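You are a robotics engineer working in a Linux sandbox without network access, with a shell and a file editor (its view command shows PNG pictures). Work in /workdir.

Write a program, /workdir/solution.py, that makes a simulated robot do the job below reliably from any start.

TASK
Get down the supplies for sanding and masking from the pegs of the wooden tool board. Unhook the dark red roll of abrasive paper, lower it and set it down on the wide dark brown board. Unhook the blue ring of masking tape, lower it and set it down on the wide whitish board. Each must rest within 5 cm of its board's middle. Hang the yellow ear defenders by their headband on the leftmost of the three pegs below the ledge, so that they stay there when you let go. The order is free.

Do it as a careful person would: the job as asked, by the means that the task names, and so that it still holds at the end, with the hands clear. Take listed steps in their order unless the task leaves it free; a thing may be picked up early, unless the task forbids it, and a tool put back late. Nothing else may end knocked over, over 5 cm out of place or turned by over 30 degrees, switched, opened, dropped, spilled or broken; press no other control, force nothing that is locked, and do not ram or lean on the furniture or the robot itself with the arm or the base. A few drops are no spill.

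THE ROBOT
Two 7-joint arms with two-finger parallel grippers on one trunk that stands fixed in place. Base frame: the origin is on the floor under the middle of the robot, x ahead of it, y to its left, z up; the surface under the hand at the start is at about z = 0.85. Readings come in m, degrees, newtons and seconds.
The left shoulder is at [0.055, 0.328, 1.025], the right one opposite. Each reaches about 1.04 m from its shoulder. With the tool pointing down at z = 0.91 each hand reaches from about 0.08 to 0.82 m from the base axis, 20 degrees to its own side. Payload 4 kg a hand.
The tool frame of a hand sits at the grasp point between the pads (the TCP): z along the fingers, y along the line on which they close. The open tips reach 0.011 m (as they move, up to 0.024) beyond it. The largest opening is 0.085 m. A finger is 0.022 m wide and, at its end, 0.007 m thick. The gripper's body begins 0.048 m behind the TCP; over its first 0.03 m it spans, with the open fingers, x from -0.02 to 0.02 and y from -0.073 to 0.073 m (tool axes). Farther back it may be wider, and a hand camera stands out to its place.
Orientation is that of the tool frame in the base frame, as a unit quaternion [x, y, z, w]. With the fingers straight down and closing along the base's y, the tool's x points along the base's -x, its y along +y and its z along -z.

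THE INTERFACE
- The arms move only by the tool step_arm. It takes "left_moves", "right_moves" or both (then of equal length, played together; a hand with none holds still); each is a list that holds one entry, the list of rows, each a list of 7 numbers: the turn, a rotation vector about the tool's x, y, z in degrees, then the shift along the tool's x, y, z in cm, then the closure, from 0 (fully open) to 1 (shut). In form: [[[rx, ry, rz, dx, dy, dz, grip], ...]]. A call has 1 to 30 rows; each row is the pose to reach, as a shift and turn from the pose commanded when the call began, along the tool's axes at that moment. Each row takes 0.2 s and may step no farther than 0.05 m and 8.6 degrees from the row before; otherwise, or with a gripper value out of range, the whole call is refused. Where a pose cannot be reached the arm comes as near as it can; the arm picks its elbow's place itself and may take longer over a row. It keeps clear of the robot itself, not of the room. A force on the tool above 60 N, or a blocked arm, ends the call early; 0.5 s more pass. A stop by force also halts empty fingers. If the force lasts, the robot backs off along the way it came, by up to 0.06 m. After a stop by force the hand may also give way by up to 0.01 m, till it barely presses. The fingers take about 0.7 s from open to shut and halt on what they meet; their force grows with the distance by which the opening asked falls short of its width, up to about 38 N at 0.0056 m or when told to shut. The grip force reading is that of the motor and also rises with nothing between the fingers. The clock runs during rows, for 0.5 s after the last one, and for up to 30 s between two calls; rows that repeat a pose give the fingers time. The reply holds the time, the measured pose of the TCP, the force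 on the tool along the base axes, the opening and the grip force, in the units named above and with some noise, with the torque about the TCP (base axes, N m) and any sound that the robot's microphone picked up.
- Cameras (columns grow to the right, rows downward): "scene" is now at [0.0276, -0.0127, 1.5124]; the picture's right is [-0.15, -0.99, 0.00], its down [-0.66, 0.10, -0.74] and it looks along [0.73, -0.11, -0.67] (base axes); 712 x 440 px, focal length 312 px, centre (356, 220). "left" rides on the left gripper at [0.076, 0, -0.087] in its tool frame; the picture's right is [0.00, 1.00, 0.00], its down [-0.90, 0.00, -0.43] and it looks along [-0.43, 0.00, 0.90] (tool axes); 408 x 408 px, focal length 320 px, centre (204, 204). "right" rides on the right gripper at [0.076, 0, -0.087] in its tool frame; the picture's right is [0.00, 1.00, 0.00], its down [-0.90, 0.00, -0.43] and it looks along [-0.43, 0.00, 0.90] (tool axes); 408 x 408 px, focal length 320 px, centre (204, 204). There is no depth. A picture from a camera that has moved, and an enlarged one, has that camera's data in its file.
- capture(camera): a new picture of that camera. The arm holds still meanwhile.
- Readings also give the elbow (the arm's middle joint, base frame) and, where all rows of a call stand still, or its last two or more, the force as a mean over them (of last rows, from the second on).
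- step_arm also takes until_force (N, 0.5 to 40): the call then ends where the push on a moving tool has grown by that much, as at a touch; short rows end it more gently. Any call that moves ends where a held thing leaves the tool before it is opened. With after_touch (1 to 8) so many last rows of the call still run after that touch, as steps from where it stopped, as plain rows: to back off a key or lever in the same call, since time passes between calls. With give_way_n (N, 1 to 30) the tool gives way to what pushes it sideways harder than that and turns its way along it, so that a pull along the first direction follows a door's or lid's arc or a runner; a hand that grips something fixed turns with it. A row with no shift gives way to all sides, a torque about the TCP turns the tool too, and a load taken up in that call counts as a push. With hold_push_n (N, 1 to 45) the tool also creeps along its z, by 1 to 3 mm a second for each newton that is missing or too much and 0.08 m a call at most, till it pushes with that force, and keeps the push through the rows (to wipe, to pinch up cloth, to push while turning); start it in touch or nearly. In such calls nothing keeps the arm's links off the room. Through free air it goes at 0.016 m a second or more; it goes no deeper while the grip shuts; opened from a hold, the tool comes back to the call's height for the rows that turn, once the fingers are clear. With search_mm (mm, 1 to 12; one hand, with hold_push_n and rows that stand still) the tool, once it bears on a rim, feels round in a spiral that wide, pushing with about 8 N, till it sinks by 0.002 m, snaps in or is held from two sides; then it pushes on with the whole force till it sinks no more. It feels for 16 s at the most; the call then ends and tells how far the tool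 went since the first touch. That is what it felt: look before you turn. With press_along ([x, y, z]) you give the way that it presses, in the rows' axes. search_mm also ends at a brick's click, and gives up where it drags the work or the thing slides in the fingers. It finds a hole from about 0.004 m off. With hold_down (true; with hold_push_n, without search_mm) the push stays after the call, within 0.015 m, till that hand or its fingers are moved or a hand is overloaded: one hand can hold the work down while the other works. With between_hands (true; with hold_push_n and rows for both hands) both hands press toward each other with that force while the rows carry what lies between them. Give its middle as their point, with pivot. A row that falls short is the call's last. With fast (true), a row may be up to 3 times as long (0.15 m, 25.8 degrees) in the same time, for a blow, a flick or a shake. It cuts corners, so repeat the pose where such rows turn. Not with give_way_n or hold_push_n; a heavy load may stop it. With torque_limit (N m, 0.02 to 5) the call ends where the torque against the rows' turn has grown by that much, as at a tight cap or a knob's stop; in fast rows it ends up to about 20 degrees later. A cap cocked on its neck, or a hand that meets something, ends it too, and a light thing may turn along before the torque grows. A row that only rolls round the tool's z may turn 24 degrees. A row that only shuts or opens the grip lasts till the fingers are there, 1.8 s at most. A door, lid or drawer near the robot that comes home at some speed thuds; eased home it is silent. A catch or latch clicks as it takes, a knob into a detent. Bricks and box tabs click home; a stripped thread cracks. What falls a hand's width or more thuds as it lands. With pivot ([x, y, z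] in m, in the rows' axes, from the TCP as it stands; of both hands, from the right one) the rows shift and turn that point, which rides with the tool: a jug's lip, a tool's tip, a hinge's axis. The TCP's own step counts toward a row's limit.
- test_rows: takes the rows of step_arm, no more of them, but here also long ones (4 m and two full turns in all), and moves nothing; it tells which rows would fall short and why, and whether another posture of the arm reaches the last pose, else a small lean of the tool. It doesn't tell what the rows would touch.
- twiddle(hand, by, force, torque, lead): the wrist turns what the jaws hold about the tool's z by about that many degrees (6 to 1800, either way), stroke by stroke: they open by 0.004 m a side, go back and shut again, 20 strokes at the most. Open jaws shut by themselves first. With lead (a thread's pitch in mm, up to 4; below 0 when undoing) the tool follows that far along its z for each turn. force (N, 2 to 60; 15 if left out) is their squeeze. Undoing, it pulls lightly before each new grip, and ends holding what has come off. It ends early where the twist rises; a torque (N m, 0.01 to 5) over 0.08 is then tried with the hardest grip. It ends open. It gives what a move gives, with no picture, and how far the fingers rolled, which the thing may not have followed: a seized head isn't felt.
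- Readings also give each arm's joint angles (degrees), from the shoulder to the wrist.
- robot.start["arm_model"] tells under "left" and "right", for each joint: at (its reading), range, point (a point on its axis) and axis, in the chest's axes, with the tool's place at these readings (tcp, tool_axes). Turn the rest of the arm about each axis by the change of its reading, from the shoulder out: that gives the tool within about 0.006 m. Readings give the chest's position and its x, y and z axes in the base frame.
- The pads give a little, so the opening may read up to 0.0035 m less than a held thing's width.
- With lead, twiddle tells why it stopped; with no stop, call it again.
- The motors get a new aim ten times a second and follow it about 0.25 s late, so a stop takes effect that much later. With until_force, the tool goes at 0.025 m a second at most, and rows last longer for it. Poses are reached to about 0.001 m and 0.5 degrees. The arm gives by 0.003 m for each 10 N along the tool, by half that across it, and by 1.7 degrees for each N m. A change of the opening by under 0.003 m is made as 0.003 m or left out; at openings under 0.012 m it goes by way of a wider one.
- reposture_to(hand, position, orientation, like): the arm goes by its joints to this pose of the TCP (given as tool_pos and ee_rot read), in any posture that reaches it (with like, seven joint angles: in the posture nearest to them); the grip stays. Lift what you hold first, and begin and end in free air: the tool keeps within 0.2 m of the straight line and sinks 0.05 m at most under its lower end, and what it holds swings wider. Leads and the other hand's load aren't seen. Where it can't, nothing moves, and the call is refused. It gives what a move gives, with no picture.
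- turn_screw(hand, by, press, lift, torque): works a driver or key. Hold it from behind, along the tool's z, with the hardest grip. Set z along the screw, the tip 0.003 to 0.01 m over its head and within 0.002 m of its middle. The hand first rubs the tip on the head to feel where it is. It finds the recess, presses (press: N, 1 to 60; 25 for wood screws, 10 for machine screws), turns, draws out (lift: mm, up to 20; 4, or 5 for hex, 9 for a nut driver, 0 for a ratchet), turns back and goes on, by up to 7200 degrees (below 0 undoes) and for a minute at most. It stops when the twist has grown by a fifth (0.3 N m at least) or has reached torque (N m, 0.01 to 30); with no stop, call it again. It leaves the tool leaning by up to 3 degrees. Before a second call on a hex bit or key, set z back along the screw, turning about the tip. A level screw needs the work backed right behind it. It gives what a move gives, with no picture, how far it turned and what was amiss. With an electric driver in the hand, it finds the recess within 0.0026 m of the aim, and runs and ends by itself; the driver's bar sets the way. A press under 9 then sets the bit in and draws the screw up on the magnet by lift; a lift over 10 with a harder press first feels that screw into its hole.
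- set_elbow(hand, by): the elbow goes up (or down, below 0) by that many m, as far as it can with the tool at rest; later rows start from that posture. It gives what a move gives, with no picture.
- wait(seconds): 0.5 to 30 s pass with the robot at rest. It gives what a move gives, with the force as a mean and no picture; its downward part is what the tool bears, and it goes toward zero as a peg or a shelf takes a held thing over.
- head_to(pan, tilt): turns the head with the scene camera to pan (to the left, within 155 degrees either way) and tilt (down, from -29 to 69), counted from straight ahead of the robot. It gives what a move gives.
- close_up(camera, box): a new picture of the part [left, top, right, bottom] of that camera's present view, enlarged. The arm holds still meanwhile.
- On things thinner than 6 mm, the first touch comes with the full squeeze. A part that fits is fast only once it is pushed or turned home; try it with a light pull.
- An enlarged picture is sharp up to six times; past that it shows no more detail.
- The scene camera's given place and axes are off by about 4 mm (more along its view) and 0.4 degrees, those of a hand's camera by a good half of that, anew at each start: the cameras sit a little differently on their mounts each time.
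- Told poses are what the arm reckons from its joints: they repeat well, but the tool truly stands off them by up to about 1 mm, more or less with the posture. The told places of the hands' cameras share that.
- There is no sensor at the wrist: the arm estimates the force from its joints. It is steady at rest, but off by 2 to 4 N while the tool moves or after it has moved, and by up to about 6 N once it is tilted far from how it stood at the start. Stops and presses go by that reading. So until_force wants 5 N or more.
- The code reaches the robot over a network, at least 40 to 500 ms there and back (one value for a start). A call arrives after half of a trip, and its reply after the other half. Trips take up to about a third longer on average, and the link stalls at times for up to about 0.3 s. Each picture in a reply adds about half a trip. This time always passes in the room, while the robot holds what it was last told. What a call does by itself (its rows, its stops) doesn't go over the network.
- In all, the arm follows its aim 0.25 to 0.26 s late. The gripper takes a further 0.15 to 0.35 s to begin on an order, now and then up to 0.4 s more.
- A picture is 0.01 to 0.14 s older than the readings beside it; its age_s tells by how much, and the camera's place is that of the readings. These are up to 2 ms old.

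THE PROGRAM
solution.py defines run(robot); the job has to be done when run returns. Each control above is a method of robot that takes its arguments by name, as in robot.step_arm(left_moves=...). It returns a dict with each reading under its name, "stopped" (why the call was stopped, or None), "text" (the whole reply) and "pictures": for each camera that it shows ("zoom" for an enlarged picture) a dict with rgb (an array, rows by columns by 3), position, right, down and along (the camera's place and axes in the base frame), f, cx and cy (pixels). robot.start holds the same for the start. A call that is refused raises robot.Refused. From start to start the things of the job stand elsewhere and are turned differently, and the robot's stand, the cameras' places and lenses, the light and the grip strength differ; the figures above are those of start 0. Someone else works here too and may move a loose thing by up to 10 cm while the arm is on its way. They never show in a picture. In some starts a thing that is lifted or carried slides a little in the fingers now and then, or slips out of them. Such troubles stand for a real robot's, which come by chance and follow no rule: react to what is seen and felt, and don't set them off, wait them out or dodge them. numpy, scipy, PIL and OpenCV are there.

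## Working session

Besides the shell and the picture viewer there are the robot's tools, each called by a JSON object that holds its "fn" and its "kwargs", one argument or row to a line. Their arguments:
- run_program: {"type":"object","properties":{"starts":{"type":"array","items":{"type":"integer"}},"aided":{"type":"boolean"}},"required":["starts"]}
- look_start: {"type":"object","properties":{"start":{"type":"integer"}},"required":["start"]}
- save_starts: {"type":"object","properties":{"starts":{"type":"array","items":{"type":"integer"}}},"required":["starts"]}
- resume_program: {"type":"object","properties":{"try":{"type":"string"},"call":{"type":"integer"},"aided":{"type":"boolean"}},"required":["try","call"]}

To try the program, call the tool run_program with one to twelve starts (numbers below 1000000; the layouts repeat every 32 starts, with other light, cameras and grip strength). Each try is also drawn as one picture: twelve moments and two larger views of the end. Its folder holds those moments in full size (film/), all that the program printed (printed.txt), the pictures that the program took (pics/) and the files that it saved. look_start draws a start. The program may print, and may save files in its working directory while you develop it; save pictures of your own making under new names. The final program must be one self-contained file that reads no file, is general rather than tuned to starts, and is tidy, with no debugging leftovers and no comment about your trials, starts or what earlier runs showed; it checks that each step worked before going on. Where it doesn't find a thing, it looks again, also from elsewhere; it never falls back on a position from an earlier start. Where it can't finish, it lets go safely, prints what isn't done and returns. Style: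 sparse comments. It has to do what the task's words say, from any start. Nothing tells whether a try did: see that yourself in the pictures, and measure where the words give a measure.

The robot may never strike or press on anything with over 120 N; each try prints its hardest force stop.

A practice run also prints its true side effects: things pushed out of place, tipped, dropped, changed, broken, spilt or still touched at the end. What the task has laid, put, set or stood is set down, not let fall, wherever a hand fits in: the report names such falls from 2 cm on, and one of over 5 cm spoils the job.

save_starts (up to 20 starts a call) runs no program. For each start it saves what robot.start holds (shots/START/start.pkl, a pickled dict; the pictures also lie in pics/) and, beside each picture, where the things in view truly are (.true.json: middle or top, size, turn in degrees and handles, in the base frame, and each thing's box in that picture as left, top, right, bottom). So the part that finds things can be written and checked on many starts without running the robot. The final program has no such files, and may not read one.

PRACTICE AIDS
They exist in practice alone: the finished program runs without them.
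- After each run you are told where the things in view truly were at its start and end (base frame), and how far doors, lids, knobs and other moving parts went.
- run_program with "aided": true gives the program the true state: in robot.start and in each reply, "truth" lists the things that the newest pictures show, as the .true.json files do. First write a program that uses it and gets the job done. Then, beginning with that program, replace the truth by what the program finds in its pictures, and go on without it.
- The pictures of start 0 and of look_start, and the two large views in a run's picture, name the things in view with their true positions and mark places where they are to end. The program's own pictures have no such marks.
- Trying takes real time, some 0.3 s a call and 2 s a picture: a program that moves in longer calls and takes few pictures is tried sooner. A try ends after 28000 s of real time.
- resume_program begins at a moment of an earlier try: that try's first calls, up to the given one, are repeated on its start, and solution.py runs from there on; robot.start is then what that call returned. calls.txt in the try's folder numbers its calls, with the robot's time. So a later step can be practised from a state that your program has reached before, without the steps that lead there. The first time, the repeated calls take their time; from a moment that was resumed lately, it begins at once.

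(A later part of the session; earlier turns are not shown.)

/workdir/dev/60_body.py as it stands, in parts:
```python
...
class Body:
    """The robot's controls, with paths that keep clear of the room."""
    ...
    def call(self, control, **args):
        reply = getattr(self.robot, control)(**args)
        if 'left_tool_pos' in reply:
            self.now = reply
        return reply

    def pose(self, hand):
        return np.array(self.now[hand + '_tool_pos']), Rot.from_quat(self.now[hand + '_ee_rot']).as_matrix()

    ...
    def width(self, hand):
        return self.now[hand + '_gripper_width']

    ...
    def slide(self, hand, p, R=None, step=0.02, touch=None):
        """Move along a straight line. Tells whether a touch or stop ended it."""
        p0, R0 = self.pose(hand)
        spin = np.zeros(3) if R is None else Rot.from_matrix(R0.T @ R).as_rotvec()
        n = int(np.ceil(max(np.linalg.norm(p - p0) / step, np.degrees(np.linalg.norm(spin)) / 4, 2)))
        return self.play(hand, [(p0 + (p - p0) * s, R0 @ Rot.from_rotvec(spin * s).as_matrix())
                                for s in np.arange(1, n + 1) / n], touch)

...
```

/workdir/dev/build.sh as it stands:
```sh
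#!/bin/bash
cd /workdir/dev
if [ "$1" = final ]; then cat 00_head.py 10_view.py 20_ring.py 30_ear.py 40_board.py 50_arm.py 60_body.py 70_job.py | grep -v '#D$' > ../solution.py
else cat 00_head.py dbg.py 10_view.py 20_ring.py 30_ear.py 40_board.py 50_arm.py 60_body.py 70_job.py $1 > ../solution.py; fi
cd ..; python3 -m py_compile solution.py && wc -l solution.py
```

```bash
cd /workdir; cat dev/70_job.py
```

```text
# ---------------------------------------------------------------- the job

class Job(Body):
    """Each step looks first, moves only what is out of place, and tells whether it moved anything."""

    def __init__(self, robot):
        super().__init__(robot)
        self.head = self.home = tuple(robot.start['head pan, tilt'])
        self.overview = None
        self.held = None
        self.resting = None
        self.bench = None
        self.laid = set()
        self.peg_measured = False
        self.failed_grasps = []

    # ---- looking

    def views(self):
        """The usual view of the bench first, then other head poses, then the hand cameras."""
        for hand in HANDS:
            self.park(hand)
        for pan, tilt in ((0, 0), (28, 0), (-28, 0), (0, 22)):
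            head = self.home[0] + pan, min(self.home[1] + tilt, 68)
            if head != self.head:
                self.call('head_to', pan=head[0], tilt=head[1])
                self.head, self.overview = head, None
            if head != self.home:
                yield self.look('scene')
                continue
            self.overview = self.overview or self.look('scene')
            yield self.overview
        if self.peg is None:
            return
        for hand, sides in (('left', (0.1, -0.2)), ('right', (-0.45, -0.75))):
            for side, (ahead, slope) in product(sides, ((-0.5, 0), (-0.28, 0.8))):
                try:
                    self.go(hand, self.peg + [ahead, side, -0.05], frame(slope * X - Z, -Y))
                except Trouble:
                    continue
                yield self.look(hand)
            self.park(hand)

    def search(self, name, find):
        for view in self.views():
            found = find(view)
            if found is not None:
                return found
        raise Trouble(f'the {name} cannot be found')

    def spot_ring(self, ring, view):
        if view.camera in HANDS:
            found = find_ring(ring, view)
        else:
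            rough = find_ring(ring, view, least=0.45)
            zoom = rough and self.zoom(view, rough[0], 2 * ring.outer)
            found = zoom and find_ring(ring, zoom, rough[0], 0.2, 0.62)
            log('spot', ring.name, rough, found)  #D
        return found and settled(ring, ring_pose(*found[:2]))

    def locate_pegs(self):
        """The leftmost peg, from the rings that hang on two of the three and from the bare one."""
        tips = []
        for ring in (TAPE, ROLL):
            try:
                centre = self.search(ring.name, lambda view: self.spot_ring(ring, view))[0]
            except Trouble:
                continue
            if centre[2] > BENCH + 0.2:
                tips.append(centre + Z * (ring.inner - PEG_RADIUS))
        if not tips:
            raise Trouble('the pegs cannot be found')
        right, left = (pick(tips, key=lambda tip: tip[1]) for pick in (min, max))
        self.peg = np.array([min(tip[0] for tip in tips), *left[1:]])
        step, view = Y * (left[1] - right[1]), next(self.views())
        if len(tips) == 2 and not self.bare_peg(view, right - step) and self.bare_peg(view, left + step):
            self.peg = self.peg + step
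        log('peg', self.peg)  #D

    def bare_peg(self, view, near):
        zoom = self.zoom(view, near, 0.08)
        log('bare', near, zoom and find_peg([zoom], near, (0.01, 0.03, 0.03)))  #D
        return zoom is not None and find_peg([zoom], near, (0.01, 0.03, 0.03))[1] > 0.1

    def measure_peg(self, hand):
        self.grip(hand, 0.085)
        views = []
        for side in np.array([0.055, -0.055]) * np.sign(self.pose(hand)[0][1] - self.peg[1]):
            self.reach(hand, self.peg + [-0.12, side, -0.02], frame(X, -Y))
            views.append(self.look(hand))
        tip, clarity = find_peg(views, self.peg - X * 0.02, (0.04, 0.02, 0.02))
        log('tip', tip, clarity, 'was', self.peg)  #D
        self.slide(hand, self.pose(hand)[0] - X * 0.05)
        if clarity < 0.06:
            raise Trouble('the leftmost peg is not seen bare')
        self.peg = tip

    # ---- taking hold and letting go

    def make_room(self, hand):
        self.overview = None
        self.park(HANDS[1 - HANDS.index(hand)])

    def choose(self, options, hands, view, own):
        """The easiest of the (cost, pose, grasp, gap, goal poses) options, as a plan for one hand."""
        crowd = view.clutter * (1 - cv2.dilate(own, np.ones((9, 9))))
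        if view.camera == 'scene' or self.bench is None:
            self.bench = view, crowd
        best = np.inf, None
        for (cost, pose, grasp, gap, goals), hand in product(options, hands):
            p, R = placed(pose, grasp)
            arm = self.arms[hand]
            cost += arm.effort(p, R) + 0.3 * arm.effort(p - R[:, 2] * 0.16, R)
            cost += 6 * sum(apart((p, R), failed) < 0.03 for failed in self.failed_grasps)
            if cost >= best[0]:
                continue
            cost += min(min(arm.effort(*placed(goal, grasp)) for goal in goals), 12)
            if p[2] < BENCH + 0.2:
                balls = p + HAND_BALLS[2:, :3] @ R.T
                room = np.minimum(balls[:, 2] - BENCH, self.peg[0] + 0.07 - balls[:, 0]) - HAND_BALLS[2:, 3]
                fingers = np.array(list(product((-0.012, 0, 0.012), np.linspace(-1, 1, 7) * (gap / 2 + 0.022), [0.02])))
                cost += 200 * max(0.01 - room.min(), 0) + 3 * view.sample(crowd, p + fingers @ R.T)[0].mean()
            if cost < best[0]:
                best = cost, Plan(hand, pose, grasp, gap)
        if best[1] is None:
            raise Trouble('it is out of reach')
        log('plan', round(best[0], 2), best[1].hand, *placed(best[1].pose, best[1].grasp)[1].T[1:])  #D
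        return best[1]

    def take(self, plan, replan, track):
        """Close in on a thing in stages, looking again at each, and shut the fingers on it."""
        hand, stage, stages = plan.hand, 0, (0.15, 0.08, 0.04)
        self.make_room(hand)
        for _ in range(10):
            p, R = placed(plan.pose, plan.grasp)
            self.reach(hand, p - R[:, 2] * stages[stage], R)
            view = self.look(hand)
            pose = track(view, plan.pose)
            if pose is None:
                raise Trouble('it is no longer where it was')
            if apart(pose, plan.pose) > 0.022:
                if stage:
                    self.slide(hand, p - R[:, 2] * stages[0])
                plan, stage = replan(pose, [hand], view), 0
                continue
            plan, stage = plan._replace(pose=pose), stage + 1
            if stage == 1:
                self.grip(hand, plan.gap + 0.02)
            if stage == len(stages):
                break
        else:
            raise Trouble('it does not keep still')
        p, R = placed(plan.pose, plan.grasp)
        self.slide(hand, p - R[:, 2] * 0.036, R)
        self.failed_grasps.append((p, R))
        if self.feel(hand, p, R, 7, 0.006) > 0.006:
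            raise Trouble('something is in the way of the fingers')
        if not max(plan.gap - 0.015, 0.002) < self.grip(hand, 0) < plan.gap + 0.014:
            self.grip(hand, plan.gap + 0.02)
            raise Trouble('the fingers did not get a proper hold')
        self.failed_grasps.pop()
        self.held = placed(inverse(self.pose(hand)), plan.pose)
        return plan

    def carry(self, hand, balls, resting):
        self.load[hand] = np.column_stack([self.held[0] + balls[:, :3] @ self.held[1].T, balls[:, 3]])
        self.resting = resting

    def tool_for(self, pose, shift=0):
        return placed((pose[0] + shift, pose[1]), inverse(self.held))

    def let_go(self, hand, way):
        self.load[hand] = None
        self.grip(hand, self.width(hand) + 0.016)
        self.slide(hand, self.pose(hand)[0] + way * 0.06, step=0.008)

    def draw_back(self, hand):
        """Get clear of the pegs or of the things on the bench."""
        p, R = self.pose(hand)
        if self.peg is not None and p[2] > BENCH + 0.25 and p[0] > self.peg[0] - 0.12:
            self.slide(hand, np.array([self.peg[0] - 0.14, *p[1:]]), step=0.01)
        elif p[2] < BENCH + 0.12:
            self.slide(hand, p - R[:, 2] * 0.04, step=0.008)
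            self.slide(hand, self.pose(hand)[0] + Z * (BENCH + 0.13 - p[2]), step=0.012)

    def put_aside(self, hand):
        """Set what the hand holds down on a bare part of the bench."""
        grid, room = (a[::6, ::6].reshape(-1, *a.shape[2:]) for a in bare_bench(*self.bench))
        merit = 150 * np.minimum(room, 0.11) - 4 * np.linalg.norm(grid - self.pose(hand)[0] * [0.6, 1, 1], axis=1)
        options = []
        for spot, yaw in product(np.argsort(-merit)[:40], range(0, 360, 30)):
            pose = self.resting(*grid[spot, :2], yaw)
            p, R = self.tool_for(pose, Z * 0.15)
            turning = Rot.from_matrix(self.pose(hand)[1].T @ R).magnitude()
            options.append((self.arms[hand].effort(p, R) + turning - merit[spot], pose))
        pose = min(options, key=lambda option: option[0])[1]
        log('aside', pose[0], pose[1][:, 1])  #D
        self.reach(hand, *self.tool_for(pose, Z * 0.15))
        self.slide(hand, *self.tool_for(pose, Z * 0.07))
        self.feel(hand, *self.tool_for(pose, -Z * 0.025), 6, 0.035)
        self.let_go(hand, -self.pose(hand)[1][:, 2])

    def recover(self):
        self.overview = None
        for hand in HANDS:
            self.draw_back(hand)
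            if self.load[hand] is not None:
                self.put_aside(hand)
                self.draw_back(hand)
            if self.width(hand) < 0.08:
                self.grip(hand, 0.085)
        self.overview = None
        self.call('wait', seconds=2)

    # ---- rings

    def ring_options(self, ring, pose, place):
        centre, axes = pose
        above = place[0] + Z * 0.12
        goals = [ring_flat(ring, above, side * place[1]) for side in (1, -1)]
        if centre[2] > BENCH + 0.2:
            for side, roll in ((-1, 0), (1, 180)):
                yield (0, (centre, frame(axes[:, 2], side * Y)), *ring_grasp(ring, 0, roll), goals)
            return
        goals += [ring_flat(ring, above, side * np.cross(Z, place[1])) for side in (1, -1)]
        for face, way, lean, roll in product((0, 180), range(0, 360, 30), (0, 18, -18, 35, -35), (0, 180)):
            turned = centre, axes @ turn(Y, face) @ turn(Z, way)
            grasp, gap = ring_grasp(ring, lean, roll)
            down = angle(placed(turned, grasp)[1][:, 2], -Z)
            if down < 62:
                yield (lean / 22) ** 2 + (down / 60) ** 2, turned, grasp, gap, goals

    def see_held_ring(self, hand, ring, view):
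        tool = self.pose(hand)
        seen = follow_ring(ring, view, placed(tool, self.held), 2.0)
        if seen is not None:
            held = placed(inverse(tool), seen)
            self.held = held[0], frame(held[1][:, 2], self.held[1][:, 1])

    def lay_ring(self, hand, ring, place):
        """Bring the ring over its board, which is watched on the way down, and set it there."""
        heights, stage, way = (0.12, 0.035), 0, None
        for _ in range(8):
            if way is None:
                ways = [(turn(Z, a) @ place[1], a) for a in (0, 180, 90, 270, 45, 135, 225, 315)]
                way = min(ways, key=lambda w: 1.5 * abs(np.sin(np.radians(w[1]))) + self.arms[hand].effort(
                    *self.tool_for(ring_flat(ring, place[0], w[0]), Z * heights[0])))[0]
            self.reach(hand, *self.tool_for(ring_flat(ring, place[0], way), Z * heights[stage]))
            view = self.look(hand)
            self.see_held_ring(hand, ring, view)
            seen = find_board(ring.board, [view], place)
            if seen is None:
                seen = find_board(ring.board, [view, self.look('scene')], place) or place
            moved, place = np.linalg.norm(seen[0] - place[0]) > 0.025, seen
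            if moved:
                self.draw_back(hand)
                stage, way = 0, None
            elif stage == 0:
                stage = 1
            else:
                goal = ring_flat(ring, place[0], way)
                self.slide(hand, *self.tool_for(goal, Z * 0.025))
                if 0.002 < self.feel(hand, *self.tool_for(goal, -Z * 0.013), 6, 0.024) < 0.028:
                    self.let_go(hand, -self.pose(hand)[1][:, 2])
                    return place
                self.draw_back(hand)
                stage, way = 0, None
        raise Trouble(f'it cannot be set down on the {ring.board.name}')

    def ring_in_place(self, ring, place):
        """Look from close above whether the ring lies flat in the middle of its board."""
        def cost(option):
            hand, p, R = option
            return self.arms[hand].effort(p, R) + 8 * apart(self.pose(hand), (p, R))

        facing = [frame(slope * X - Z, turn(Z, a) @ place[1]) for a in range(0, 360, 90) for slope in (0, 0.35)]
        hand, p, R = min(((h, place[0] - R[:, 2] * 0.17, R) for h in HANDS for R in facing), key=cost)
        self.make_room(hand)
        self.reach(hand, p, R)
        self.grip(hand, 0.085)
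        view = self.look(hand)
        place, found = find_board(ring.board, [view], place), find_ring(ring, view, place[0], 0.2)
        log('in place?', place, found)  #D
        return bool(place and found and ring_on(ring, ring_pose(*found[:2]), place, 0.03))

    def bring_down(self, ring):
        place = self.search(ring.board.name, lambda view: find_board(ring.board, [view]))
        pose, view = self.search(ring.name, lambda view: (seen := self.spot_ring(ring, view)) and (seen, view))
        if ring in self.laid and (ring_on(ring, pose, place, 0.025) or self.ring_in_place(ring, place)):
            return False
        self.laid.discard(ring)

        def replan(pose, hands, view):
            return self.choose(self.ring_options(ring, pose, place), hands, view, view.mask(ring.colour))

        hand, (centre, axes), _, _ = self.take(replan(pose, HANDS, view), replan, partial(track_ring, ring))
        self.carry(hand, np.array([[0, 0, 0, ring.outer]]),
                   lambda x, y, yaw: ring_flat(ring, np.array([x, y, BENCH]), turn(Z, yaw) @ Y))
        p = self.pose(hand)[0]
        if centre[2] > BENCH + 0.2:
            if abs(centre[1] - self.peg[1]) < 0.06:
                self.peg = centre + Z * (ring.inner - PEG_RADIUS)
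            self.slide(hand, p + Z * 0.009, step=0.004)
            if self.feel(hand, p + [-0.075, 0, 0.016], None, 12, 0.01) > 0.01:
                raise Trouble('it does not come off its peg')
            self.slide(hand, p + [-0.14, 0, 0.01])
        else:
            self.slide(hand, p + Z * 0.13, step=0.012)
        place = self.lay_ring(hand, ring, place)
        self.laid.add(ring)
        if not self.ring_in_place(ring, place):
            raise Trouble(f'it does not lie in the middle of the {ring.board.name}')
        return True

    # ---- ear defenders

    def band_options(self, pose):
        for face, degrees, lean in product((0, 180), (40, -40, 55, -55), (0, 20, -20)):
            turned, grasp = (pose[0], pose[1] @ turn(Y, face)), band_grasp(degrees, lean)
            down = angle(placed(turned, grasp)[1][:, 2], -Z)
            if down < 80:
                yield (abs(degrees) - 40) / 15 + (lean / 12) ** 2 + (down / 60) ** 2, turned, grasp, 0.01, [hanging(self.peg)]

    def aim_band(self, hand):
        """See how they sit in the fingers now, and find a pose on the peg that the arm can bring them to."""
        self.held = fit_held(self.look(hand), self.pose(hand), self.held)
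        origin, axes = hanging(self.peg)
        crown = origin + axes @ band_point(0)
        easier = np.cross(self.tool_for((origin, axes))[1][:, 2], self.peg - self.arms[hand].shoulder)
        for give, most in ((0, 3), (4, 5), (8, 9)):
            spin = turn(easier, give)
            goal = crown + spin @ (origin - crown) + axes[:, 2] * 0.0012 * give, spin @ axes
            p, R = self.tool_for(goal, Z * 0.022)
            beyond = np.maximum(self.peg + LEDGE_EDGE - p - HAND_BALLS[:, :3] @ R.T, 0)
            gap = (np.hypot(beyond[:, 0], beyond[:, 2]) - HAND_BALLS[:, 3]).min()
            log('aim', give, round(gap, 4), round(self.arms[hand].effort(p, R), 1))  #D
            if gap > 0.004 and self.arms[hand].effort(p, R) < most:
                return goal
        raise Trouble('they have turned too far in the fingers')

    def hook(self, hand):
        """Pass the headband over the peg, lower it until the peg bears it, and let go."""
        out, over = hanging(self.peg)[1][:, 2], Z * 0.022
        goal = self.aim_band(hand)
        for _ in range(3):
            for back in (0.17, 0.075):
                self.reach(hand, *self.tool_for(goal, over + out * back))
                goal = self.aim_band(hand)
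            self.slide(hand, *self.tool_for(goal, over + out * 0.065))
            if self.feel(hand, *self.tool_for(goal, over), 8, 0.008) < 0.008:
                goal = self.aim_band(hand)
                self.feel(hand, *self.tool_for(goal, over), 8, 0.008)
                if self.feel(hand, *self.tool_for(goal, -Z * 0.014), 5, 0.022) > 0:
                    self.let_go(hand, out)
                    return
                self.slide(hand, *self.tool_for(goal, over), step=0.008)
            self.slide(hand, self.pose(hand)[0] + out * 0.07, step=0.008)
        raise Trouble('the headband does not find the peg')

    def seen_on_peg(self, hand):
        self.make_room(hand)
        self.reach(hand, self.peg + [-0.16, 0, -0.06], frame(X, -Y))
        self.grip(hand, 0.085)
        return on_peg(self.look(hand), self.peg)

    def hang_up(self):
        view = next(self.views())
        zoom = self.zoom(view, hanging(self.peg)[0] - Z * 0.04, 0.16)
        if zoom is not None and zoom.mask('yellow').mean() > 0.01:
            nearest = min(HANDS, key=lambda hand: self.arms[hand].effort(self.peg - X * 0.16, frame(X, -Y)))
            if on_peg(zoom, self.peg) or self.seen_on_peg(nearest):
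                return False
        pose, view = self.search('ear defenders', lambda view: (seen := find_defenders(view)) and (seen, view))

        def replan(pose, hands, view):
            return self.choose(self.band_options(pose), hands, view, np.minimum(draw_defenders(view, *pose), 1))

        plan = replan(pose, HANDS, view)
        hand = plan.hand
        if not self.peg_measured:
            self.make_room(hand)
            self.measure_peg(hand)
            self.peg_measured = True
        self.take(plan, replan, track_defenders)
        self.carry(hand, DEFENDER_BALLS, lying)
        self.slide(hand, self.pose(hand)[0] + Z * 0.15, step=0.012)
        self.hook(hand)
        if not self.seen_on_peg(hand):
            raise Trouble('they did not stay on the peg')
        return True

    # ---- the whole

    def attempt(self, name, step):
        """Try a step a few times. Tells whether it is done, and whether anything may have moved."""
        for tries in range(4):
            try:
                if self.peg is None:
                    self.locate_pegs()
                return True, step() or tries > 0
            except (Trouble, self.robot.Refused) as trouble:
                print(f'{name}: {trouble}')
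                log('TROUBLE at t', self.now['t'])  #D
                try:
                    self.recover()
                except (Trouble, self.robot.Refused) as trouble:
                    print(f'{name}: {trouble}')
        return False, True


def run(robot):
    job = Job(robot)
    steps = {f'{ring.name} onto the {ring.board.name}': partial(job.bring_down, ring) for ring in (TAPE, ROLL)}
    steps['ear defenders onto the leftmost peg'] = job.hang_up
    for _ in range(3):
        job.overview = None
        results = {name: job.attempt(name, step) for name, step in steps.items()}
        if not any(moved for _, moved in results.values()):
            break
    undone = [name for name, (done, _) in results.items() if not done]
    print('Not done: ' + '; '.join(undone) if undone else 'All done.')
```

View /workdir/start0/pics/000_scene.png

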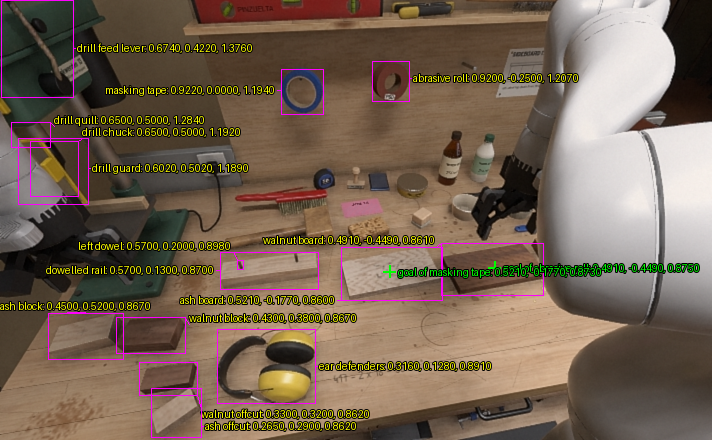

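```bash
cd /workdir; cat dev/show.sh; sed -n 65,95p runs/008_start0/calls.txt | cut -c1-200; dev/show.sh runs/008_start0 220 | sed -n 60,130p; ls runs/008_start0 runs/008_start0/pics | head -80
```

```text
#!/bin/bash
# condensed log
sed -E "s/ \{'stopped in row.*//; s/array//g; s/ +/ /g; s/: the force on the tool changed.*//" $1/printed.txt | cut -c1-${2:-210}
65 135.7 s reposture_to
66 143.4 s reposture_to
67 143.7 s capture
68 145.8 s step_arm
69 146.0 s capture
70 147.5 s step_arm
71 154.7 s reposture_to
72 154.9 s capture
73 157.3 s step_arm
74 158.9 s step_arm
75 159.1 s capture
76 160.5 s step_arm
77 160.8 s capture
78 162.1 s step_arm
79 164.6 s step_arm
80 166.6 s step_arm
81 169.5 s step_arm
82 171.8 s step_arm
83 174.6 s wait
84 178.7 s reposture_to
85 178.9 s capture
86 179.3 s close_up
87 181.6 s head_to
88 181.9 s capture
89 187.7 s reposture_to
90 188.0 s capture
91 191.3 s wait
92 195.7 s reposture_to
93 197.2 s head_to
94 197.5 s capture
95 197.9 s close_up
follow abrasive roll [ 0.4949 -0.4495 1.0098] [-0.0187 -0.0167 -0.9997] 0.97 from [ 0.4931 -0.4476 1.0103] [-0.0015 -0.0008 -1. ]
board dark brown board (0.7586566535756082, ([ 0.496, -0.45 , 0.872]), ([-0.0523, 0.9986, 0. ]))
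play right 5 [ 0.4912 -0.4129 0.9398] at [ 0.4914 -0.4132 0.9384] F [0.7, 0.6, -2.8] w 0.0258 t 115.7 
follow abrasive roll [ 0.496 -0.45 0.9248] [ 0.0239 0.0126 -0.9996] 0.95 from [ 0.4963 -0.4504 0.9238] [ 0.0012 -0.0063 -1. ]
board dark brown board (0.4979742197319955, ([ 0.498, -0.452, 0.872]), ([-0.0523, 0.9986, 0. ]))
play right 2 [ 0.4938 -0.415 0.9283] at [ 0.4941 -0.415 0.9288] F [-0.2, 2.6, -1.1] w 0.0258 t 117.5 
play right 10 [ 0.4938 -0.415 0.8903] at [ 0.4939 -0.4149 0.9025] F [0.9, 1.1, -0.7] w 0.0258 t 120.1 stopped in row 10 (right hand)
grip right 0.041800000000000004 0.0425 0.1 [0.8, 0.3, 0.0] None
play right 8 [ 0.4945 -0.4146 0.9625] at [ 0.494 -0.4149 0.9627] F [0.9, 0.1, -0.8] w 0.0425 t 124.3 
play right 5 [ 0.498 -0.452 1.042] at [ 0.4988 -0.452 1.0417] F [1.8, 1.4, -1.4] w 0.0425 t 126.0 
grip right 0.085 0.0847 0.1 [1.6, 1.5, -1.5] None
board dark brown board (0.9416858879849405, ([ 0.496, -0.45 , 0.872]), ([-0.0523, 0.9986, 0. ]))
in place? (([ 0.496, -0.45 , 0.872]), ([-0.0523, 0.9986, 0. ])) (([ 0.499 , -0.4522, 0.8897]), ([0.0108, 0.019 , 0.9998]), 0.8915094339622641)
go right [ 0.27 -0.4455 1.18 ] q [-29. -10. 0. 91. -0. 99. 29.] got [-31. -10. -1. 90. -0. 99. 30.] t 130.8 None
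plan 2.75 left [ 0.4845 -0.8636 0.1396] [-0.0354 -0.1788 -0.9833]
grip left 0.085 0.0853 0.2 [1.2, 0.6, -0.2] None
go left [0.3295 0.2415 1.1275] q [ 9. -2. 3. 95. -11. 91. 27.] got [ 2. -2. -3. 95. -12. 91. 27.] t 135.7 None
go left [0.8036 0.0535 1.2085] q [ 32. 35. -0. 85. -51. -43. 42.] got [ 33. 35. 1. 85. -51. -43. 41.] t 143.4 None
play left 6 [ 0.8036 -0.0565 1.2085] at [ 0.8039 -0.0561 1.2093] F [0.2, 2.5, -1.5] w 0.0853 t 145.8 
tip [0.9286 0.0025 1.2295] 0.22527073 was [ 0.9236 -0.0015 1.2285]
play left 3 [ 0.7539 -0.0561 1.2093] at [ 0.7536 -0.0564 1.2092] F [-2.3, 2.5, -1.3] w 0.0853 t 147.5 
go left [0.307 0.2349 1.0305] q [ 9. -5. -0. 115. -11. 70. -34.] got [ 8. -5. -1. 115. -11. 70. -34.] t 154.7 None
track [0.3231 0.1649 0.876 ] [ 0.1951 0.9637 -0.1822] [0.0362 0.1786 0.9833] 0.91
grip left 0.03 0.0299 0.0 [1.3, 2.1, -0.3] None
play left 4 [0.3015 0.2268 0.9617] at [0.3014 0.2276 0.9613] F [1.2, 2.3, 2.0] w 0.0299 t 158.9 
track [0.3234 0.1643 0.876 ] [ 0.2076 0.9611 -0.1822] [0.0385 0.1781 0.9833] 0.9
play left 2 [0.3011 0.2193 0.9223] at [0.301 0.2188 0.9227] F [1.0, 2.2, 1.4] w 0.0299 t 160.5 
track [0.3229 0.1642 0.876 ] [ 0.1856 0.9656 -0.1822] [0.0344 0.179 0.9833] 0.83
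play left 2 [0.2992 0.218 0.9184] at [0.2998 0.2182 0.9181] F [1.5, 2.5, 1.4] w 0.0299 t 162.1 
play left 9 [0.298 0.2116 0.883 ] at [0.2981 0.2116 0.8835] F [0.5, 2.5, 1.8] w 0.0299 t 164.6 
grip left 0 0.0112 38.0 [0.9, 2.3, 1.9] None
play left 13 [0.2983 0.2117 1.0336] at [0.297 0.2117 1.0023] F [1.2, 2.4, 0.8] w 0.0 t 169.5 stopped in row 11 (left hand): the held thing left the tool; the commanded pose is now the measured one
ear defenders onto the leftmost peg: it slipped out of the fingers
TROUBLE at t 169.5
grip left 0.085 0.0847 0.1 [1.2, 2.5, 0.7] None
go left [0.27 0.4455 1.18 ] q [-11. -10. 13. 91. 2. 99. 25.] got [-10. -10. 14. 91. 3. 99. 24.] t 178.7 None
plan 4.81 right [ 0.6335 0.7611 -0.1396] [-0.2625 0.0417 -0.964 ]
go right [0.189 0.264 1.0274] q [ 66. 47. -12. 42. -6. 94. 64.] got [ 66. 47. -13. 42. -6. 94. 64.] t 187.7 None
track [0.0965 0.2898 0.9252] [-0.3572 0.3853 -0.8509] [-0.2823 0.8238 0.4916] 0.95
ear defenders onto the leftmost peg: it is out of reach
TROUBLE at t 187.7
go right [ 0.27 -0.4455 1.18 ] q [-11. -10. 13. 91. 2. 99. 25.] got [-10. -11. 14. 91. 3. 99. 25.] t 195.7 None
plan 4.7 right [ 0.6368 0.7583 -0.1396] [-0.2623 0.0429 -0.964 ]
go right [0.19 0.2635 1.0274] q [ 66. 46. -12. 42. -6. 94. 64.] got [ 66. 47. -13. 42. -6. 94. 64.] t 205.3 None
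track [0.0908 0.285 0.9185] [-0.3895 0.3799 -0.839 ] [-0.327 0.7946 0.5116] 0.95
ear defenders onto the leftmost peg: it is out of reach
TROUBLE at t 205.3
go right [ 0.27 -0.4455 1.18 ] q [-11. -10. 13. 91. 2. 99. 25.] got [ -8. -11. 16. 91. 3. 99. 24.] t 213.3 None
plan 4.7 right [ 0.6349 0.7599 -0.1396] [-0.2625 0.0422 -0.964 ]
go right [0.1896 0.2635 1.0274] q [ 66. 46. -12. 42. -6. 94. 64.] got [ 66. 47. -13. 42. -6. 93. 64.] t 223.0 None
track [0.0843 0.2751 0.9119] [-0.4328 0.3077 -0.8474] [-0.3903 0.7833 0.4838] 0.95
ear defenders onto the leftmost peg: it is out of reach
TROUBLE at t 223.0
go right [ 0.27 -0.4455 1.18 ] q [-11. -10. 13. 91. 2. 99. 25.] got [-10. -10. 15. 91. 3. 99. 25.] t 230.9 None
board whitish board (0.8054503, ([ 0.518, -0.18 , 0.87 ]), ([-0.0523, 0.9986, 0. ]))
spot masking tape (([ 0.5457, -0.1856, 0.8652]), ([-0.0559, 0.0089, 0.9984]), 0.796875) (([ 0.5325, -0.181 , 0.8813]), ([-0.0186, 0.0063, 0.9998]), 0.9562448455969944)
board dark brown board (0.7637834, ([ 0.49 , -0.448, 0.872]), ([-0.0523, 0.9986, 0. ]))
spot abrasive roll (([ 0.5011, -0.4518, 0.894 ]), ([ 0.0024, -0.0534, 0.9986]), 0.8070934256055363) (([ 0.4984, -0.4484, 0.899 ]), ([0.0035, 0.0048, 1. ]), 0.9253641441244114)
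plan 4.75 right [ 0.6328 0.7616 -0.1396] [-0.2626 0.0415 -0.964 ]
go right [0.1889 0.2628 1.0274] q [ 66. 46. -12. 42. -6. 94. 64.] got [ 66. 47. -13. 42. -6. 94. 64.] t 242.7 None
track [0.0881 0.2759 0.9177] [-0.419 0.3081 -0.8541] [-0.3974 0.7835 0.4776] 0.94
ear defenders onto the leftmost peg: it is out of reach
TROUBLE at t 242.7
go right [ 0.27 -0.4455 1.18 ] q [-11. -10. 13. 91. 2. 99. 25.] got [ -9. -11. 15. 91. 3. 99. 24.] t 250.6 None
plan 4.72 right [ 0.6419 0.754 -0.1396] [-0.2621 0.0446 -0.964 ]
go right [0.19 0.2611 1.0274] q [ 66. 46. -13. 43. -6. 93. 64.] got [ 65. 46. -14. 43. -6. 93. 64.] t 260.2 None
track [0.1273 0.2888 0.936 ] [ 0.0523 0.3091 -0.9496] [0.4012 0.8643 0.3034] 0.88
ear defenders onto the leftmost peg: it is out of reach
TROUBLE at t 260.2
go right [ 0.27 -0.4455 1.18 ] q [-11. -10. 13. 91. 2. 99. 25.] got [ -9. -11. 15. 91. 3. 99. 24.] t 268.2 None
plan 4.77 right [ 0.634 0.7606 -0.1396] [-0.2625 0.0419 -0.964 ]
runs/008_start0:
calls.txt
film
film.png
pics
printed.txt
solution.py

runs/008_start0/pics:
000_left.json
000_left.png
000_right.json
000_right.png
000_scene.json
000_scene.png
005_scene.json
005_scene.png
006_zoom.json
006_zoom.png
007_zoom.json
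007_zoom.png
008_zoom.json
008_zoom.png
009_zoom.json
009_zoom.png
012_right.json
012_right.png
015_right.json
015_right.png
018_right.json
018_right.png
030_right.json
030_right.png
032_right.json
032_right.png
041_right.json
041_right.png
044_scene.json
044_scene.png
045_zoom.json
045_zoom.png
048_right.json
048_right.png
051_right.json
051_right.png
054_right.json
054_right.png
066_right.json
066_right.png
068_right.json
068_right.png
077_right.json
077_right.png
080_scene.json
080_scene.png
081_zoom.json
081_zoom.png
086_left.json
086_left.png
088_left.json
088_left.png
092_left.json
092_left.png
095_left.json
095_left.png
097_left.json
097_left.png
107_scene.json
107_scene.png
108_zoom.json
108_zoom.png
110_scene.json
110_scene.png
112_right.json
112_right.png
117_scene.json
117_scene.png
118_zoom.json
118_zoom.png
120_scene.json
```

{"fn": "resume_program", "kwargs": {
  "try": "runs/008_start0",
  "call": 80,
  "aided": true
}}

```text
start 0: the program crashed; ended at 167 s after 1 calls; force stops 0; side effects: ear defenders is still touched; picture: runs/009_start0/film.png
truly, at the start (base frame, m): abrasive roll middle [0.92, -0.25, 1.207], turned -78.0 degrees; walnut board middle [0.491, -0.449, 0.861], turned 93.0 degrees; masking tape middle [0.922, 0.0, 1.194], turned -103.0 degrees; ash board middle [0.521, -0.177, 0.86], turned -86.0 degrees; ear defenders middle [0.316, 0.128, 0.891], turned -11.0 degrees; left peg top [0.96, 0.0, 1.229], turned -90.0 degrees; walnut offcut middle [0.33, 0.32, 0.862], turned -90.0 degrees; walnut block middle [0.43, 0.38, 0.867], turned -96.0 degrees; drill guard middle [0.602, 0.502, 1.189], turned to 0.0 degrees (shut 0.0, open 100.0); ash offcut middle [0.265, 0.29, 0.862], turned -60.0 degrees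; drill chuck middle [0.65, 0.5, 1.192], turned to 0.0 degrees (shut 0.0, open 360.0); ash block middle [0.45, 0.52, 0.867], turned -82.0 degrees; left dowel middle [0.57, 0.2, 0.898], slid to 0.0 (shut 0.0, open 0.014); drill quill middle [0.65, 0.5, 1.284], slid to -0.0 (shut 0.0, open 0.06); dowelled rail middle [0.57, 0.13, 0.87], turned -90.0 degrees; drill feed lever middle [0.674, 0.422, 1.376], turned to -0.0 degrees (shut 0.0, open 100.0)
truly, at the end (base frame, m): abrasive roll middle [0.495, -0.451, 0.89], turned -97.0 degrees; walnut board middle [0.491, -0.449, 0.861], turned 93.0 degrees; masking tape middle [0.524, -0.179, 0.882], turned -74.0 degrees; ash board middle [0.521, -0.177, 0.86], turned -86.0 degrees; ear defenders middle [0.315, 0.129, 0.891], turned -12.0 degrees; left peg top [0.96, 0.0, 1.229], turned -90.0 degrees; ash offcut middle [0.265, 0.29, 0.862], turned -60.0 degrees; walnut offcut middle [0.33, 0.32, 0.862], turned -90.0 degrees; walnut block middle [0.43, 0.38, 0.867], turned -96.0 degrees; left bench drawer middle [0.429, 0.215, 0.695], slid to 0.0 (shut 0.0, open 0.36); left dowel middle [0.57, 0.2, 0.898], slid to 0.0 (shut 0.0, open 0.014); dowelled rail middle [0.57, 0.13, 0.87], turned -90.0 degrees; ash block middle [0.45, 0.52, 0.867], turned -82.0 degrees; wooden mallet middle [0.7, 0.11, 0.88], turned -87.0 degrees
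truly, parts that move: drill guard turns from 0 (shut) to 100 (open) degrees: 0 at the start, 0 to 0 on the way, 0 at the end; drill chuck turns from 0 (shut) to 360 (open) degrees: 0 at the start, 0 to 0 on the way, 0 at the end; left dowel slides from 0 (shut) to 14 (open) mm: 0 at the start, 0 to 0 on the way, 0 at the end; drill quill slides from 0 (shut) to 60 (open) mm: -0 at the start, -0 to -0 on the way, -0 at the end; drill feed lever turns from 0 (shut) to 100 (open) degrees: -0 at the start, -0 to -0 on the way, -0 at the end; middle bench drawer slides from 0 (shut) to 360 (open) mm: 0 at the start, 0 to 0 on the way, 0 at the end; left bench drawer slides from 0 (shut) to 360 (open) mm: 0 at the start, 0 to 0 on the way, 0 at the end
Traceback (most recent call last):
  File "solution.py", line 1292, in run
    truth()
    ~~~~~^^
  File "solution.py", line 1291, in truth
    print('T',r['t'],b.pose(h)[0],b.width(h),r[h+'_finger_force'],r[h+'_force'],t and (t[0]['centre'],t[0]['yaw'],t[0]['tilt'],t[0]['handles']))
              ~^^^^^
KeyError: 't'
```

```bash
cd /workdir; cat > dev/exp2.py <<'EOF'

def run(robot):
    b=Body(robot); h='left'; b.closure[h]=1
    def truth():
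        r=b.call('capture',camera=h)
        t=[t for t in r['truth'] if t['name']=='ear defenders']
        print('T',b.now['t'],b.pose(h)[0],b.width(h),b.now[h+'_finger_force'],b.now[h+'_force'],b.now[h+'_moment'],t and t[0])
    truth()
    p=b.pose(h)[0]
    for k in range(1,14):
        b.slide(h,p+Z*.012*k,step=.012); truth()
    b.call('wait',seconds=3); truth()
EOF
dev/build.sh exp2.py
```

```text
1296 solution.py
```

{"fn": "resume_program", "kwargs": {
  "try": "runs/008_start0",
  "call": 80,
  "aided": true
}}

```text
start 0: the program ran to its end; ended at 192 s after 29 calls; force stops 0; side effects: ear defenders is still touched; picture: runs/010_start0/film.png
truly, at the start (base frame, m): abrasive roll middle [0.92, -0.25, 1.207], turned -78.0 degrees; walnut board middle [0.491, -0.449, 0.861], turned 93.0 degrees; masking tape middle [0.922, 0.0, 1.194], turned -103.0 degrees; ash board middle [0.521, -0.177, 0.86], turned -86.0 degrees; ear defenders middle [0.316, 0.128, 0.891], turned -11.0 degrees; left peg top [0.96, 0.0, 1.229], turned -90.0 degrees; walnut offcut middle [0.33, 0.32, 0.862], turned -90.0 degrees; walnut block middle [0.43, 0.38, 0.867], turned -96.0 degrees; drill guard middle [0.602, 0.502, 1.189], turned to 0.0 degrees (shut 0.0, open 100.0); ash offcut middle [0.265, 0.29, 0.862], turned -60.0 degrees; drill chuck middle [0.65, 0.5, 1.192], turned to 0.0 degrees (shut 0.0, open 360.0); ash block middle [0.45, 0.52, 0.867], turned -82.0 degrees; left dowel middle [0.57, 0.2, 0.898], slid to 0.0 (shut 0.0, open 0.014); drill quill middle [0.65, 0.5, 1.284], slid to -0.0 (shut 0.0, open 0.06); dowelled rail middle [0.57, 0.13, 0.87], turned -90.0 degrees; drill feed lever middle [0.674, 0.422, 1.376], turned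 to -0.0 degrees (shut 0.0, open 100.0)
truly, at the end (base frame, m): abrasive roll middle [0.495, -0.451, 0.89], turned -97.0 degrees; walnut board middle [0.491, -0.449, 0.861], turned 93.0 degrees; masking tape middle [0.524, -0.179, 0.882], turned -74.0 degrees; ash board middle [0.521, -0.177, 0.86], turned -86.0 degrees; ear defenders middle [0.316, 0.128, 1.022], turned -12.0 degrees; left peg top [0.96, 0.0, 1.229], turned -90.0 degrees; ash offcut middle [0.265, 0.29, 0.862], turned -60.0 degrees; walnut offcut middle [0.33, 0.32, 0.862], turned -90.0 degrees; walnut block middle [0.43, 0.38, 0.867], turned -96.0 degrees; left dowel middle [0.57, 0.2, 0.898], slid to 0.0 (shut 0.0, open 0.014); dowelled rail middle [0.57, 0.13, 0.87], turned -90.0 degrees; left bench drawer middle [0.429, 0.215, 0.695], slid to 0.0 (shut 0.0, open 0.36); ash block middle [0.45, 0.52, 0.867], turned -82.0 degrees; drill guard middle [0.602, 0.502, 1.189], turned to 0.0 degrees (shut 0.0, open 100.0)
truly, parts that move: drill guard turns from 0 (shut) to 100 (open) degrees: 0 at the start, 0 to 0 on the way, 0 at the end; drill chuck turns from 0 (shut) to 360 (open) degrees: 0 at the start, 0 to 0 on the way, 0 at the end; left dowel slides from 0 (shut) to 14 (open) mm: 0 at the start, 0 to 0 on the way, 0 at the end; drill quill slides from 0 (shut) to 60 (open) mm: -0 at the start, -0 to -0 on the way, -0 at the end; drill feed lever turns from 0 (shut) to 100 (open) degrees: -0 at the start, -0 to -0 on the way, -0 at the end; left bench drawer slides from 0 (shut) to 360 (open) mm: 0 at the start, 0 to 0 on the way, 0 at the end
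7, 'foot_top_z': [0.876, 1.023], 'handles': [[0.336, 0.218, 0.949]]}
play left 2 [0.2984 0.2118 0.9797] at [0.2982 0.2115 0.9798] F [0.9, 3.2, -1.6] w 0.0119 t 179.3  
T 179.3 [0.2982 0.2115 0.9798] 0.0119 38.2 [0.9, 3.2, -1.6] [-0.03, 0.27, -0.07] {'name': 'ear defenders', 'centre': [0.316, 0.127, 0.962], 'size': [0.126, 0.191, 0.082], 'yaw': -12.0, 'tilt': 17, 'foot_top_z': [0.889, 1.036], 'handles': [[0.335, 0.218, 0.962]]}
play left 2 [0.2984 0.2118 0.9917] at [0.2985 0.2119 0.9918] F [0.6, 2.9, -2.2] w 0.0119 t 180.9  
T 180.9 [0.2985 0.2119 0.9918] 0.0119 37.9 [0.6, 2.9, -2.2] [-0.03, 0.11, -0.24] {'name': 'ear defenders', 'centre': [0.316, 0.127, 0.974], 'size': [0.126, 0.191, 0.082], 'yaw': -12.0, 'tilt': 17, 'foot_top_z': [0.901, 1.047], 'handles': [[0.336, 0.218, 0.974]]}
play left 2 [0.2984 0.2118 1.0037] at [0.2984 0.2116 1.0041] F [1.1, 3.1, -2.6] w 0.0119 t 182.5  
T 182.5 [0.2984 0.2116 1.0041] 0.0119 37.7 [1.1, 3.1, -2.6] [-0.15, 0.21, -0.18] {'name': 'ear defenders', 'centre': [0.316, 0.127, 0.986], 'size': [0.126, 0.191, 0.082], 'yaw': -12.0, 'tilt': 17, 'foot_top_z': [0.913, 1.06], 'handles': [[0.336, 0.218, 0.986]]}
play left 2 [0.2984 0.2118 1.0157] at [0.2989 0.2122 1.0154] F [1.4, 3.2, -2.6] w 0.0119 t 184.1  
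T 184.1 [0.2989 0.2122 1.0154] 0.0119 38.3 [1.4, 3.2, -2.6] [-0.05, 0.24, -0.2] {'name': 'ear defenders', 'centre': [0.317, 0.127, 0.997], 'size': [0.126, 0.191, 0.082], 'yaw': -12.0, 'tilt': 17, 'foot_top_z': [0.924, 1.071], 'handles': [[0.336, 0.218, 0.997]]}
play left 2 [0.2984 0.2118 1.0277] at [0.2981 0.2114 1.0279] F [1.4, 3.0, -2.7] w 0.0119 t 185.7  
T 185.7 [0.2981 0.2114 1.0279] 0.0119 37.5 [1.4, 3.0, -2.7] [-0.12, 0.21, -0.14] {'name': 'ear defenders', 'centre': [0.316, 0.126, 1.01], 'size': [0.126, 0.191, 0.082], 'yaw': -12.0, 'tilt': 17, 'foot_top_z': [0.937, 1.084], 'handles': [[0.336, 0.217, 1.01]]}
play left 2 [0.2984 0.2118 1.0397] at [0.2983 0.2127 1.0399] F [0.8, 3.7, -3.9] w 0.0119 t 187.2  
T 187.2 [0.2983 0.2127 1.0399] 0.0119 38.1 [0.8, 3.7, -3.9] [-0.12, 0.16, -0.17] {'name': 'ear defenders', 'centre': [0.316, 0.128, 1.022], 'size': [0.126, 0.191, 0.082], 'yaw': -12.0, 'tilt': 17, 'foot_top_z': [0.949, 1.095], 'handles': [[0.335, 0.219, 1.022]]}
T 191.4 [0.298  0.2126 1.0396] 0.0119 38.1 [0.7, 3.7, -3.9] [-0.11, 0.12, -0.15] {'name': 'ear defenders', 'centre': [0.316, 0.128, 1.022], 'size': [0.126, 0.191, 0.082], 'yaw': -12.0, 'tilt': 17, 'foot_top_z': [0.949, 1.095], 'handles': [[0.335, 0.219, 1.022]]}
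```

```bash
cd /workdir; grep '^T' runs/010_start0/printed.txt | sed -E "s/'name': 'ear defenders', //; s/'size': [^]]*\], //" | cut -c1-230; ls runs/010_start0/pics | head -40; ls runs/008_start0/film
```

```text
T 166.6 [0.2984 0.2118 0.8837] 0.0112 38.1 [0.9, 2.3, 1.9] [-0.18, 0.2, 0.04] {'centre': [0.315, 0.129, 0.891], 'yaw': -12.0, 'tilt': 0, 'foot_top_z': [0.85, 0.932], 'handles': [[0.333, 0.217, 0.867]]}
T 168.3 [0.2982 0.2124 0.8948] 0.0112 37.4 [1.4, 1.3, -1.7] [0.16, 0.26, -0.27] {'centre': [0.314, 0.129, 0.902], 'yaw': -12.0, 'tilt': 0, 'foot_top_z': [0.86, 0.944], 'handles': [[0.333, 0.217, 0.878]]}
T 169.8 [0.2976 0.2113 0.9076] 0.0112 38.1 [1.0, 1.4, -2.3] [0.22, 0.25, -0.16] {'centre': [0.314, 0.129, 0.915], 'yaw': -12.0, 'tilt': 0, 'foot_top_z': [0.873, 0.957], 'handles': [[0.332, 0.217, 0.891]]}
T 171.5 [0.2986 0.2117 0.9205] 0.0139 19.1 [0.1, 1.6, -2.0] [0.1, 0.23, -0.15] {'centre': [0.314, 0.127, 0.915], 'yaw': -11.0, 'tilt': 14, 'foot_top_z': [0.848, 0.982], 'handles': [[0.334, 0.218, 0.908]]}
T 173.1 [0.2988 0.2122 0.9319] 0.015 19.8 [0.3, 2.4, -1.3] [0.13, 0.19, -0.21] {'centre': [0.32, 0.128, 0.906], 'yaw': -9.0, 'tilt': 19, 'foot_top_z': [0.836, 0.977], 'handles': [[0.334, 0.22, 0.913]]}
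T 174.7 [0.2982 0.2115 0.944 ] 0.0153 3.5 [0.4, 1.6, -0.8] [-0.08, 0.06, -0.2] {'centre': [0.316, 0.127, 0.918], 'yaw': -12.0, 'tilt': 19, 'foot_top_z': [0.843, 0.992], 'handles': [[0.334, 0.218, 0.924]]}
T 176.2 [0.2982 0.2119 0.9549] 0.0119 38.0 [0.9, 2.2, -2.6] [-0.12, 0.32, -0.09] {'centre': [0.316, 0.127, 0.937], 'yaw': -12.0, 'tilt': 17, 'foot_top_z': [0.863, 1.01], 'handles': [[0.335, 0.218, 0.937]]}
T 177.8 [0.2985 0.212  0.9674] 0.0119 38.4 [0.0, 2.7, -1.9] [-0.03, 0.13, -0.2] {'centre': [0.316, 0.127, 0.95], 'yaw': -12.0, 'tilt': 17, 'foot_top_z': [0.876, 1.023], 'handles': [[0.336, 0.218, 0.949]]}
T 179.3 [0.2982 0.2115 0.9798] 0.0119 38.2 [0.9, 3.2, -1.6] [-0.03, 0.27, -0.07] {'centre': [0.316, 0.127, 0.962], 'yaw': -12.0, 'tilt': 17, 'foot_top_z': [0.889, 1.036], 'handles': [[0.335, 0.218, 0.962]]}
T 180.9 [0.2985 0.2119 0.9918] 0.0119 37.9 [0.6, 2.9, -2.2] [-0.03, 0.11, -0.24] {'centre': [0.316, 0.127, 0.974], 'yaw': -12.0, 'tilt': 17, 'foot_top_z': [0.901, 1.047], 'handles': [[0.336, 0.218, 0.974]]}
T 182.5 [0.2984 0.2116 1.0041] 0.0119 37.7 [1.1, 3.1, -2.6] [-0.15, 0.21, -0.18] {'centre': [0.316, 0.127, 0.986], 'yaw': -12.0, 'tilt': 17, 'foot_top_z': [0.913, 1.06], 'handles': [[0.336, 0.218, 0.986]]}
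T 184.1 [0.2989 0.2122 1.0154] 0.0119 38.3 [1.4, 3.2, -2.6] [-0.05, 0.24, -0.2] {'centre': [0.317, 0.127, 0.997], 'yaw': -12.0, 'tilt': 17, 'foot_top_z': [0.924, 1.071], 'handles': [[0.336, 0.218, 0.997]]}
T 185.7 [0.2981 0.2114 1.0279] 0.0119 37.5 [1.4, 3.0, -2.7] [-0.12, 0.21, -0.14] {'centre': [0.316, 0.126, 1.01], 'yaw': -12.0, 'tilt': 17, 'foot_top_z': [0.937, 1.084], 'handles': [[0.336, 0.217, 1.01]]}
T 187.2 [0.2983 0.2127 1.0399] 0.0119 38.1 [0.8, 3.7, -3.9] [-0.12, 0.16, -0.17] {'centre': [0.316, 0.128, 1.022], 'yaw': -12.0, 'tilt': 17, 'foot_top_z': [0.949, 1.095], 'handles': [[0.335, 0.219, 1.022]]}
T 191.4 [0.298  0.2126 1.0396] 0.0119 38.1 [0.7, 3.7, -3.9] [-0.11, 0.12, -0.15] {'centre': [0.316, 0.128, 1.022], 'yaw': -12.0, 'tilt': 17, 'foot_top_z': [0.949, 1.095], 'handles': [[0.335, 0.219, 1.022]]}
104_left.json
104_left.png
106_left.json
106_left.png
108_left.json
108_left.png
110_left.json
110_left.png
112_left.json
112_left.png
115_left.json
115_left.png
117_left.json
117_left.png
119_left.json
119_left.png
121_left.json
121_left.png
123_left.json
123_left.png
126_left.json
126_left.png
128_left.json
128_left.png
130_left.json
130_left.png
132_left.json
132_left.png
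134_left.json
134_left.png
00_0s.png
01_44s.png
02_79s.png
03_105s.png
04_143s.png
05_196s.png
06_231s.png
07_270s.png
08_306s.png
09_328s.png
10_365s.png
11_385s.png
```

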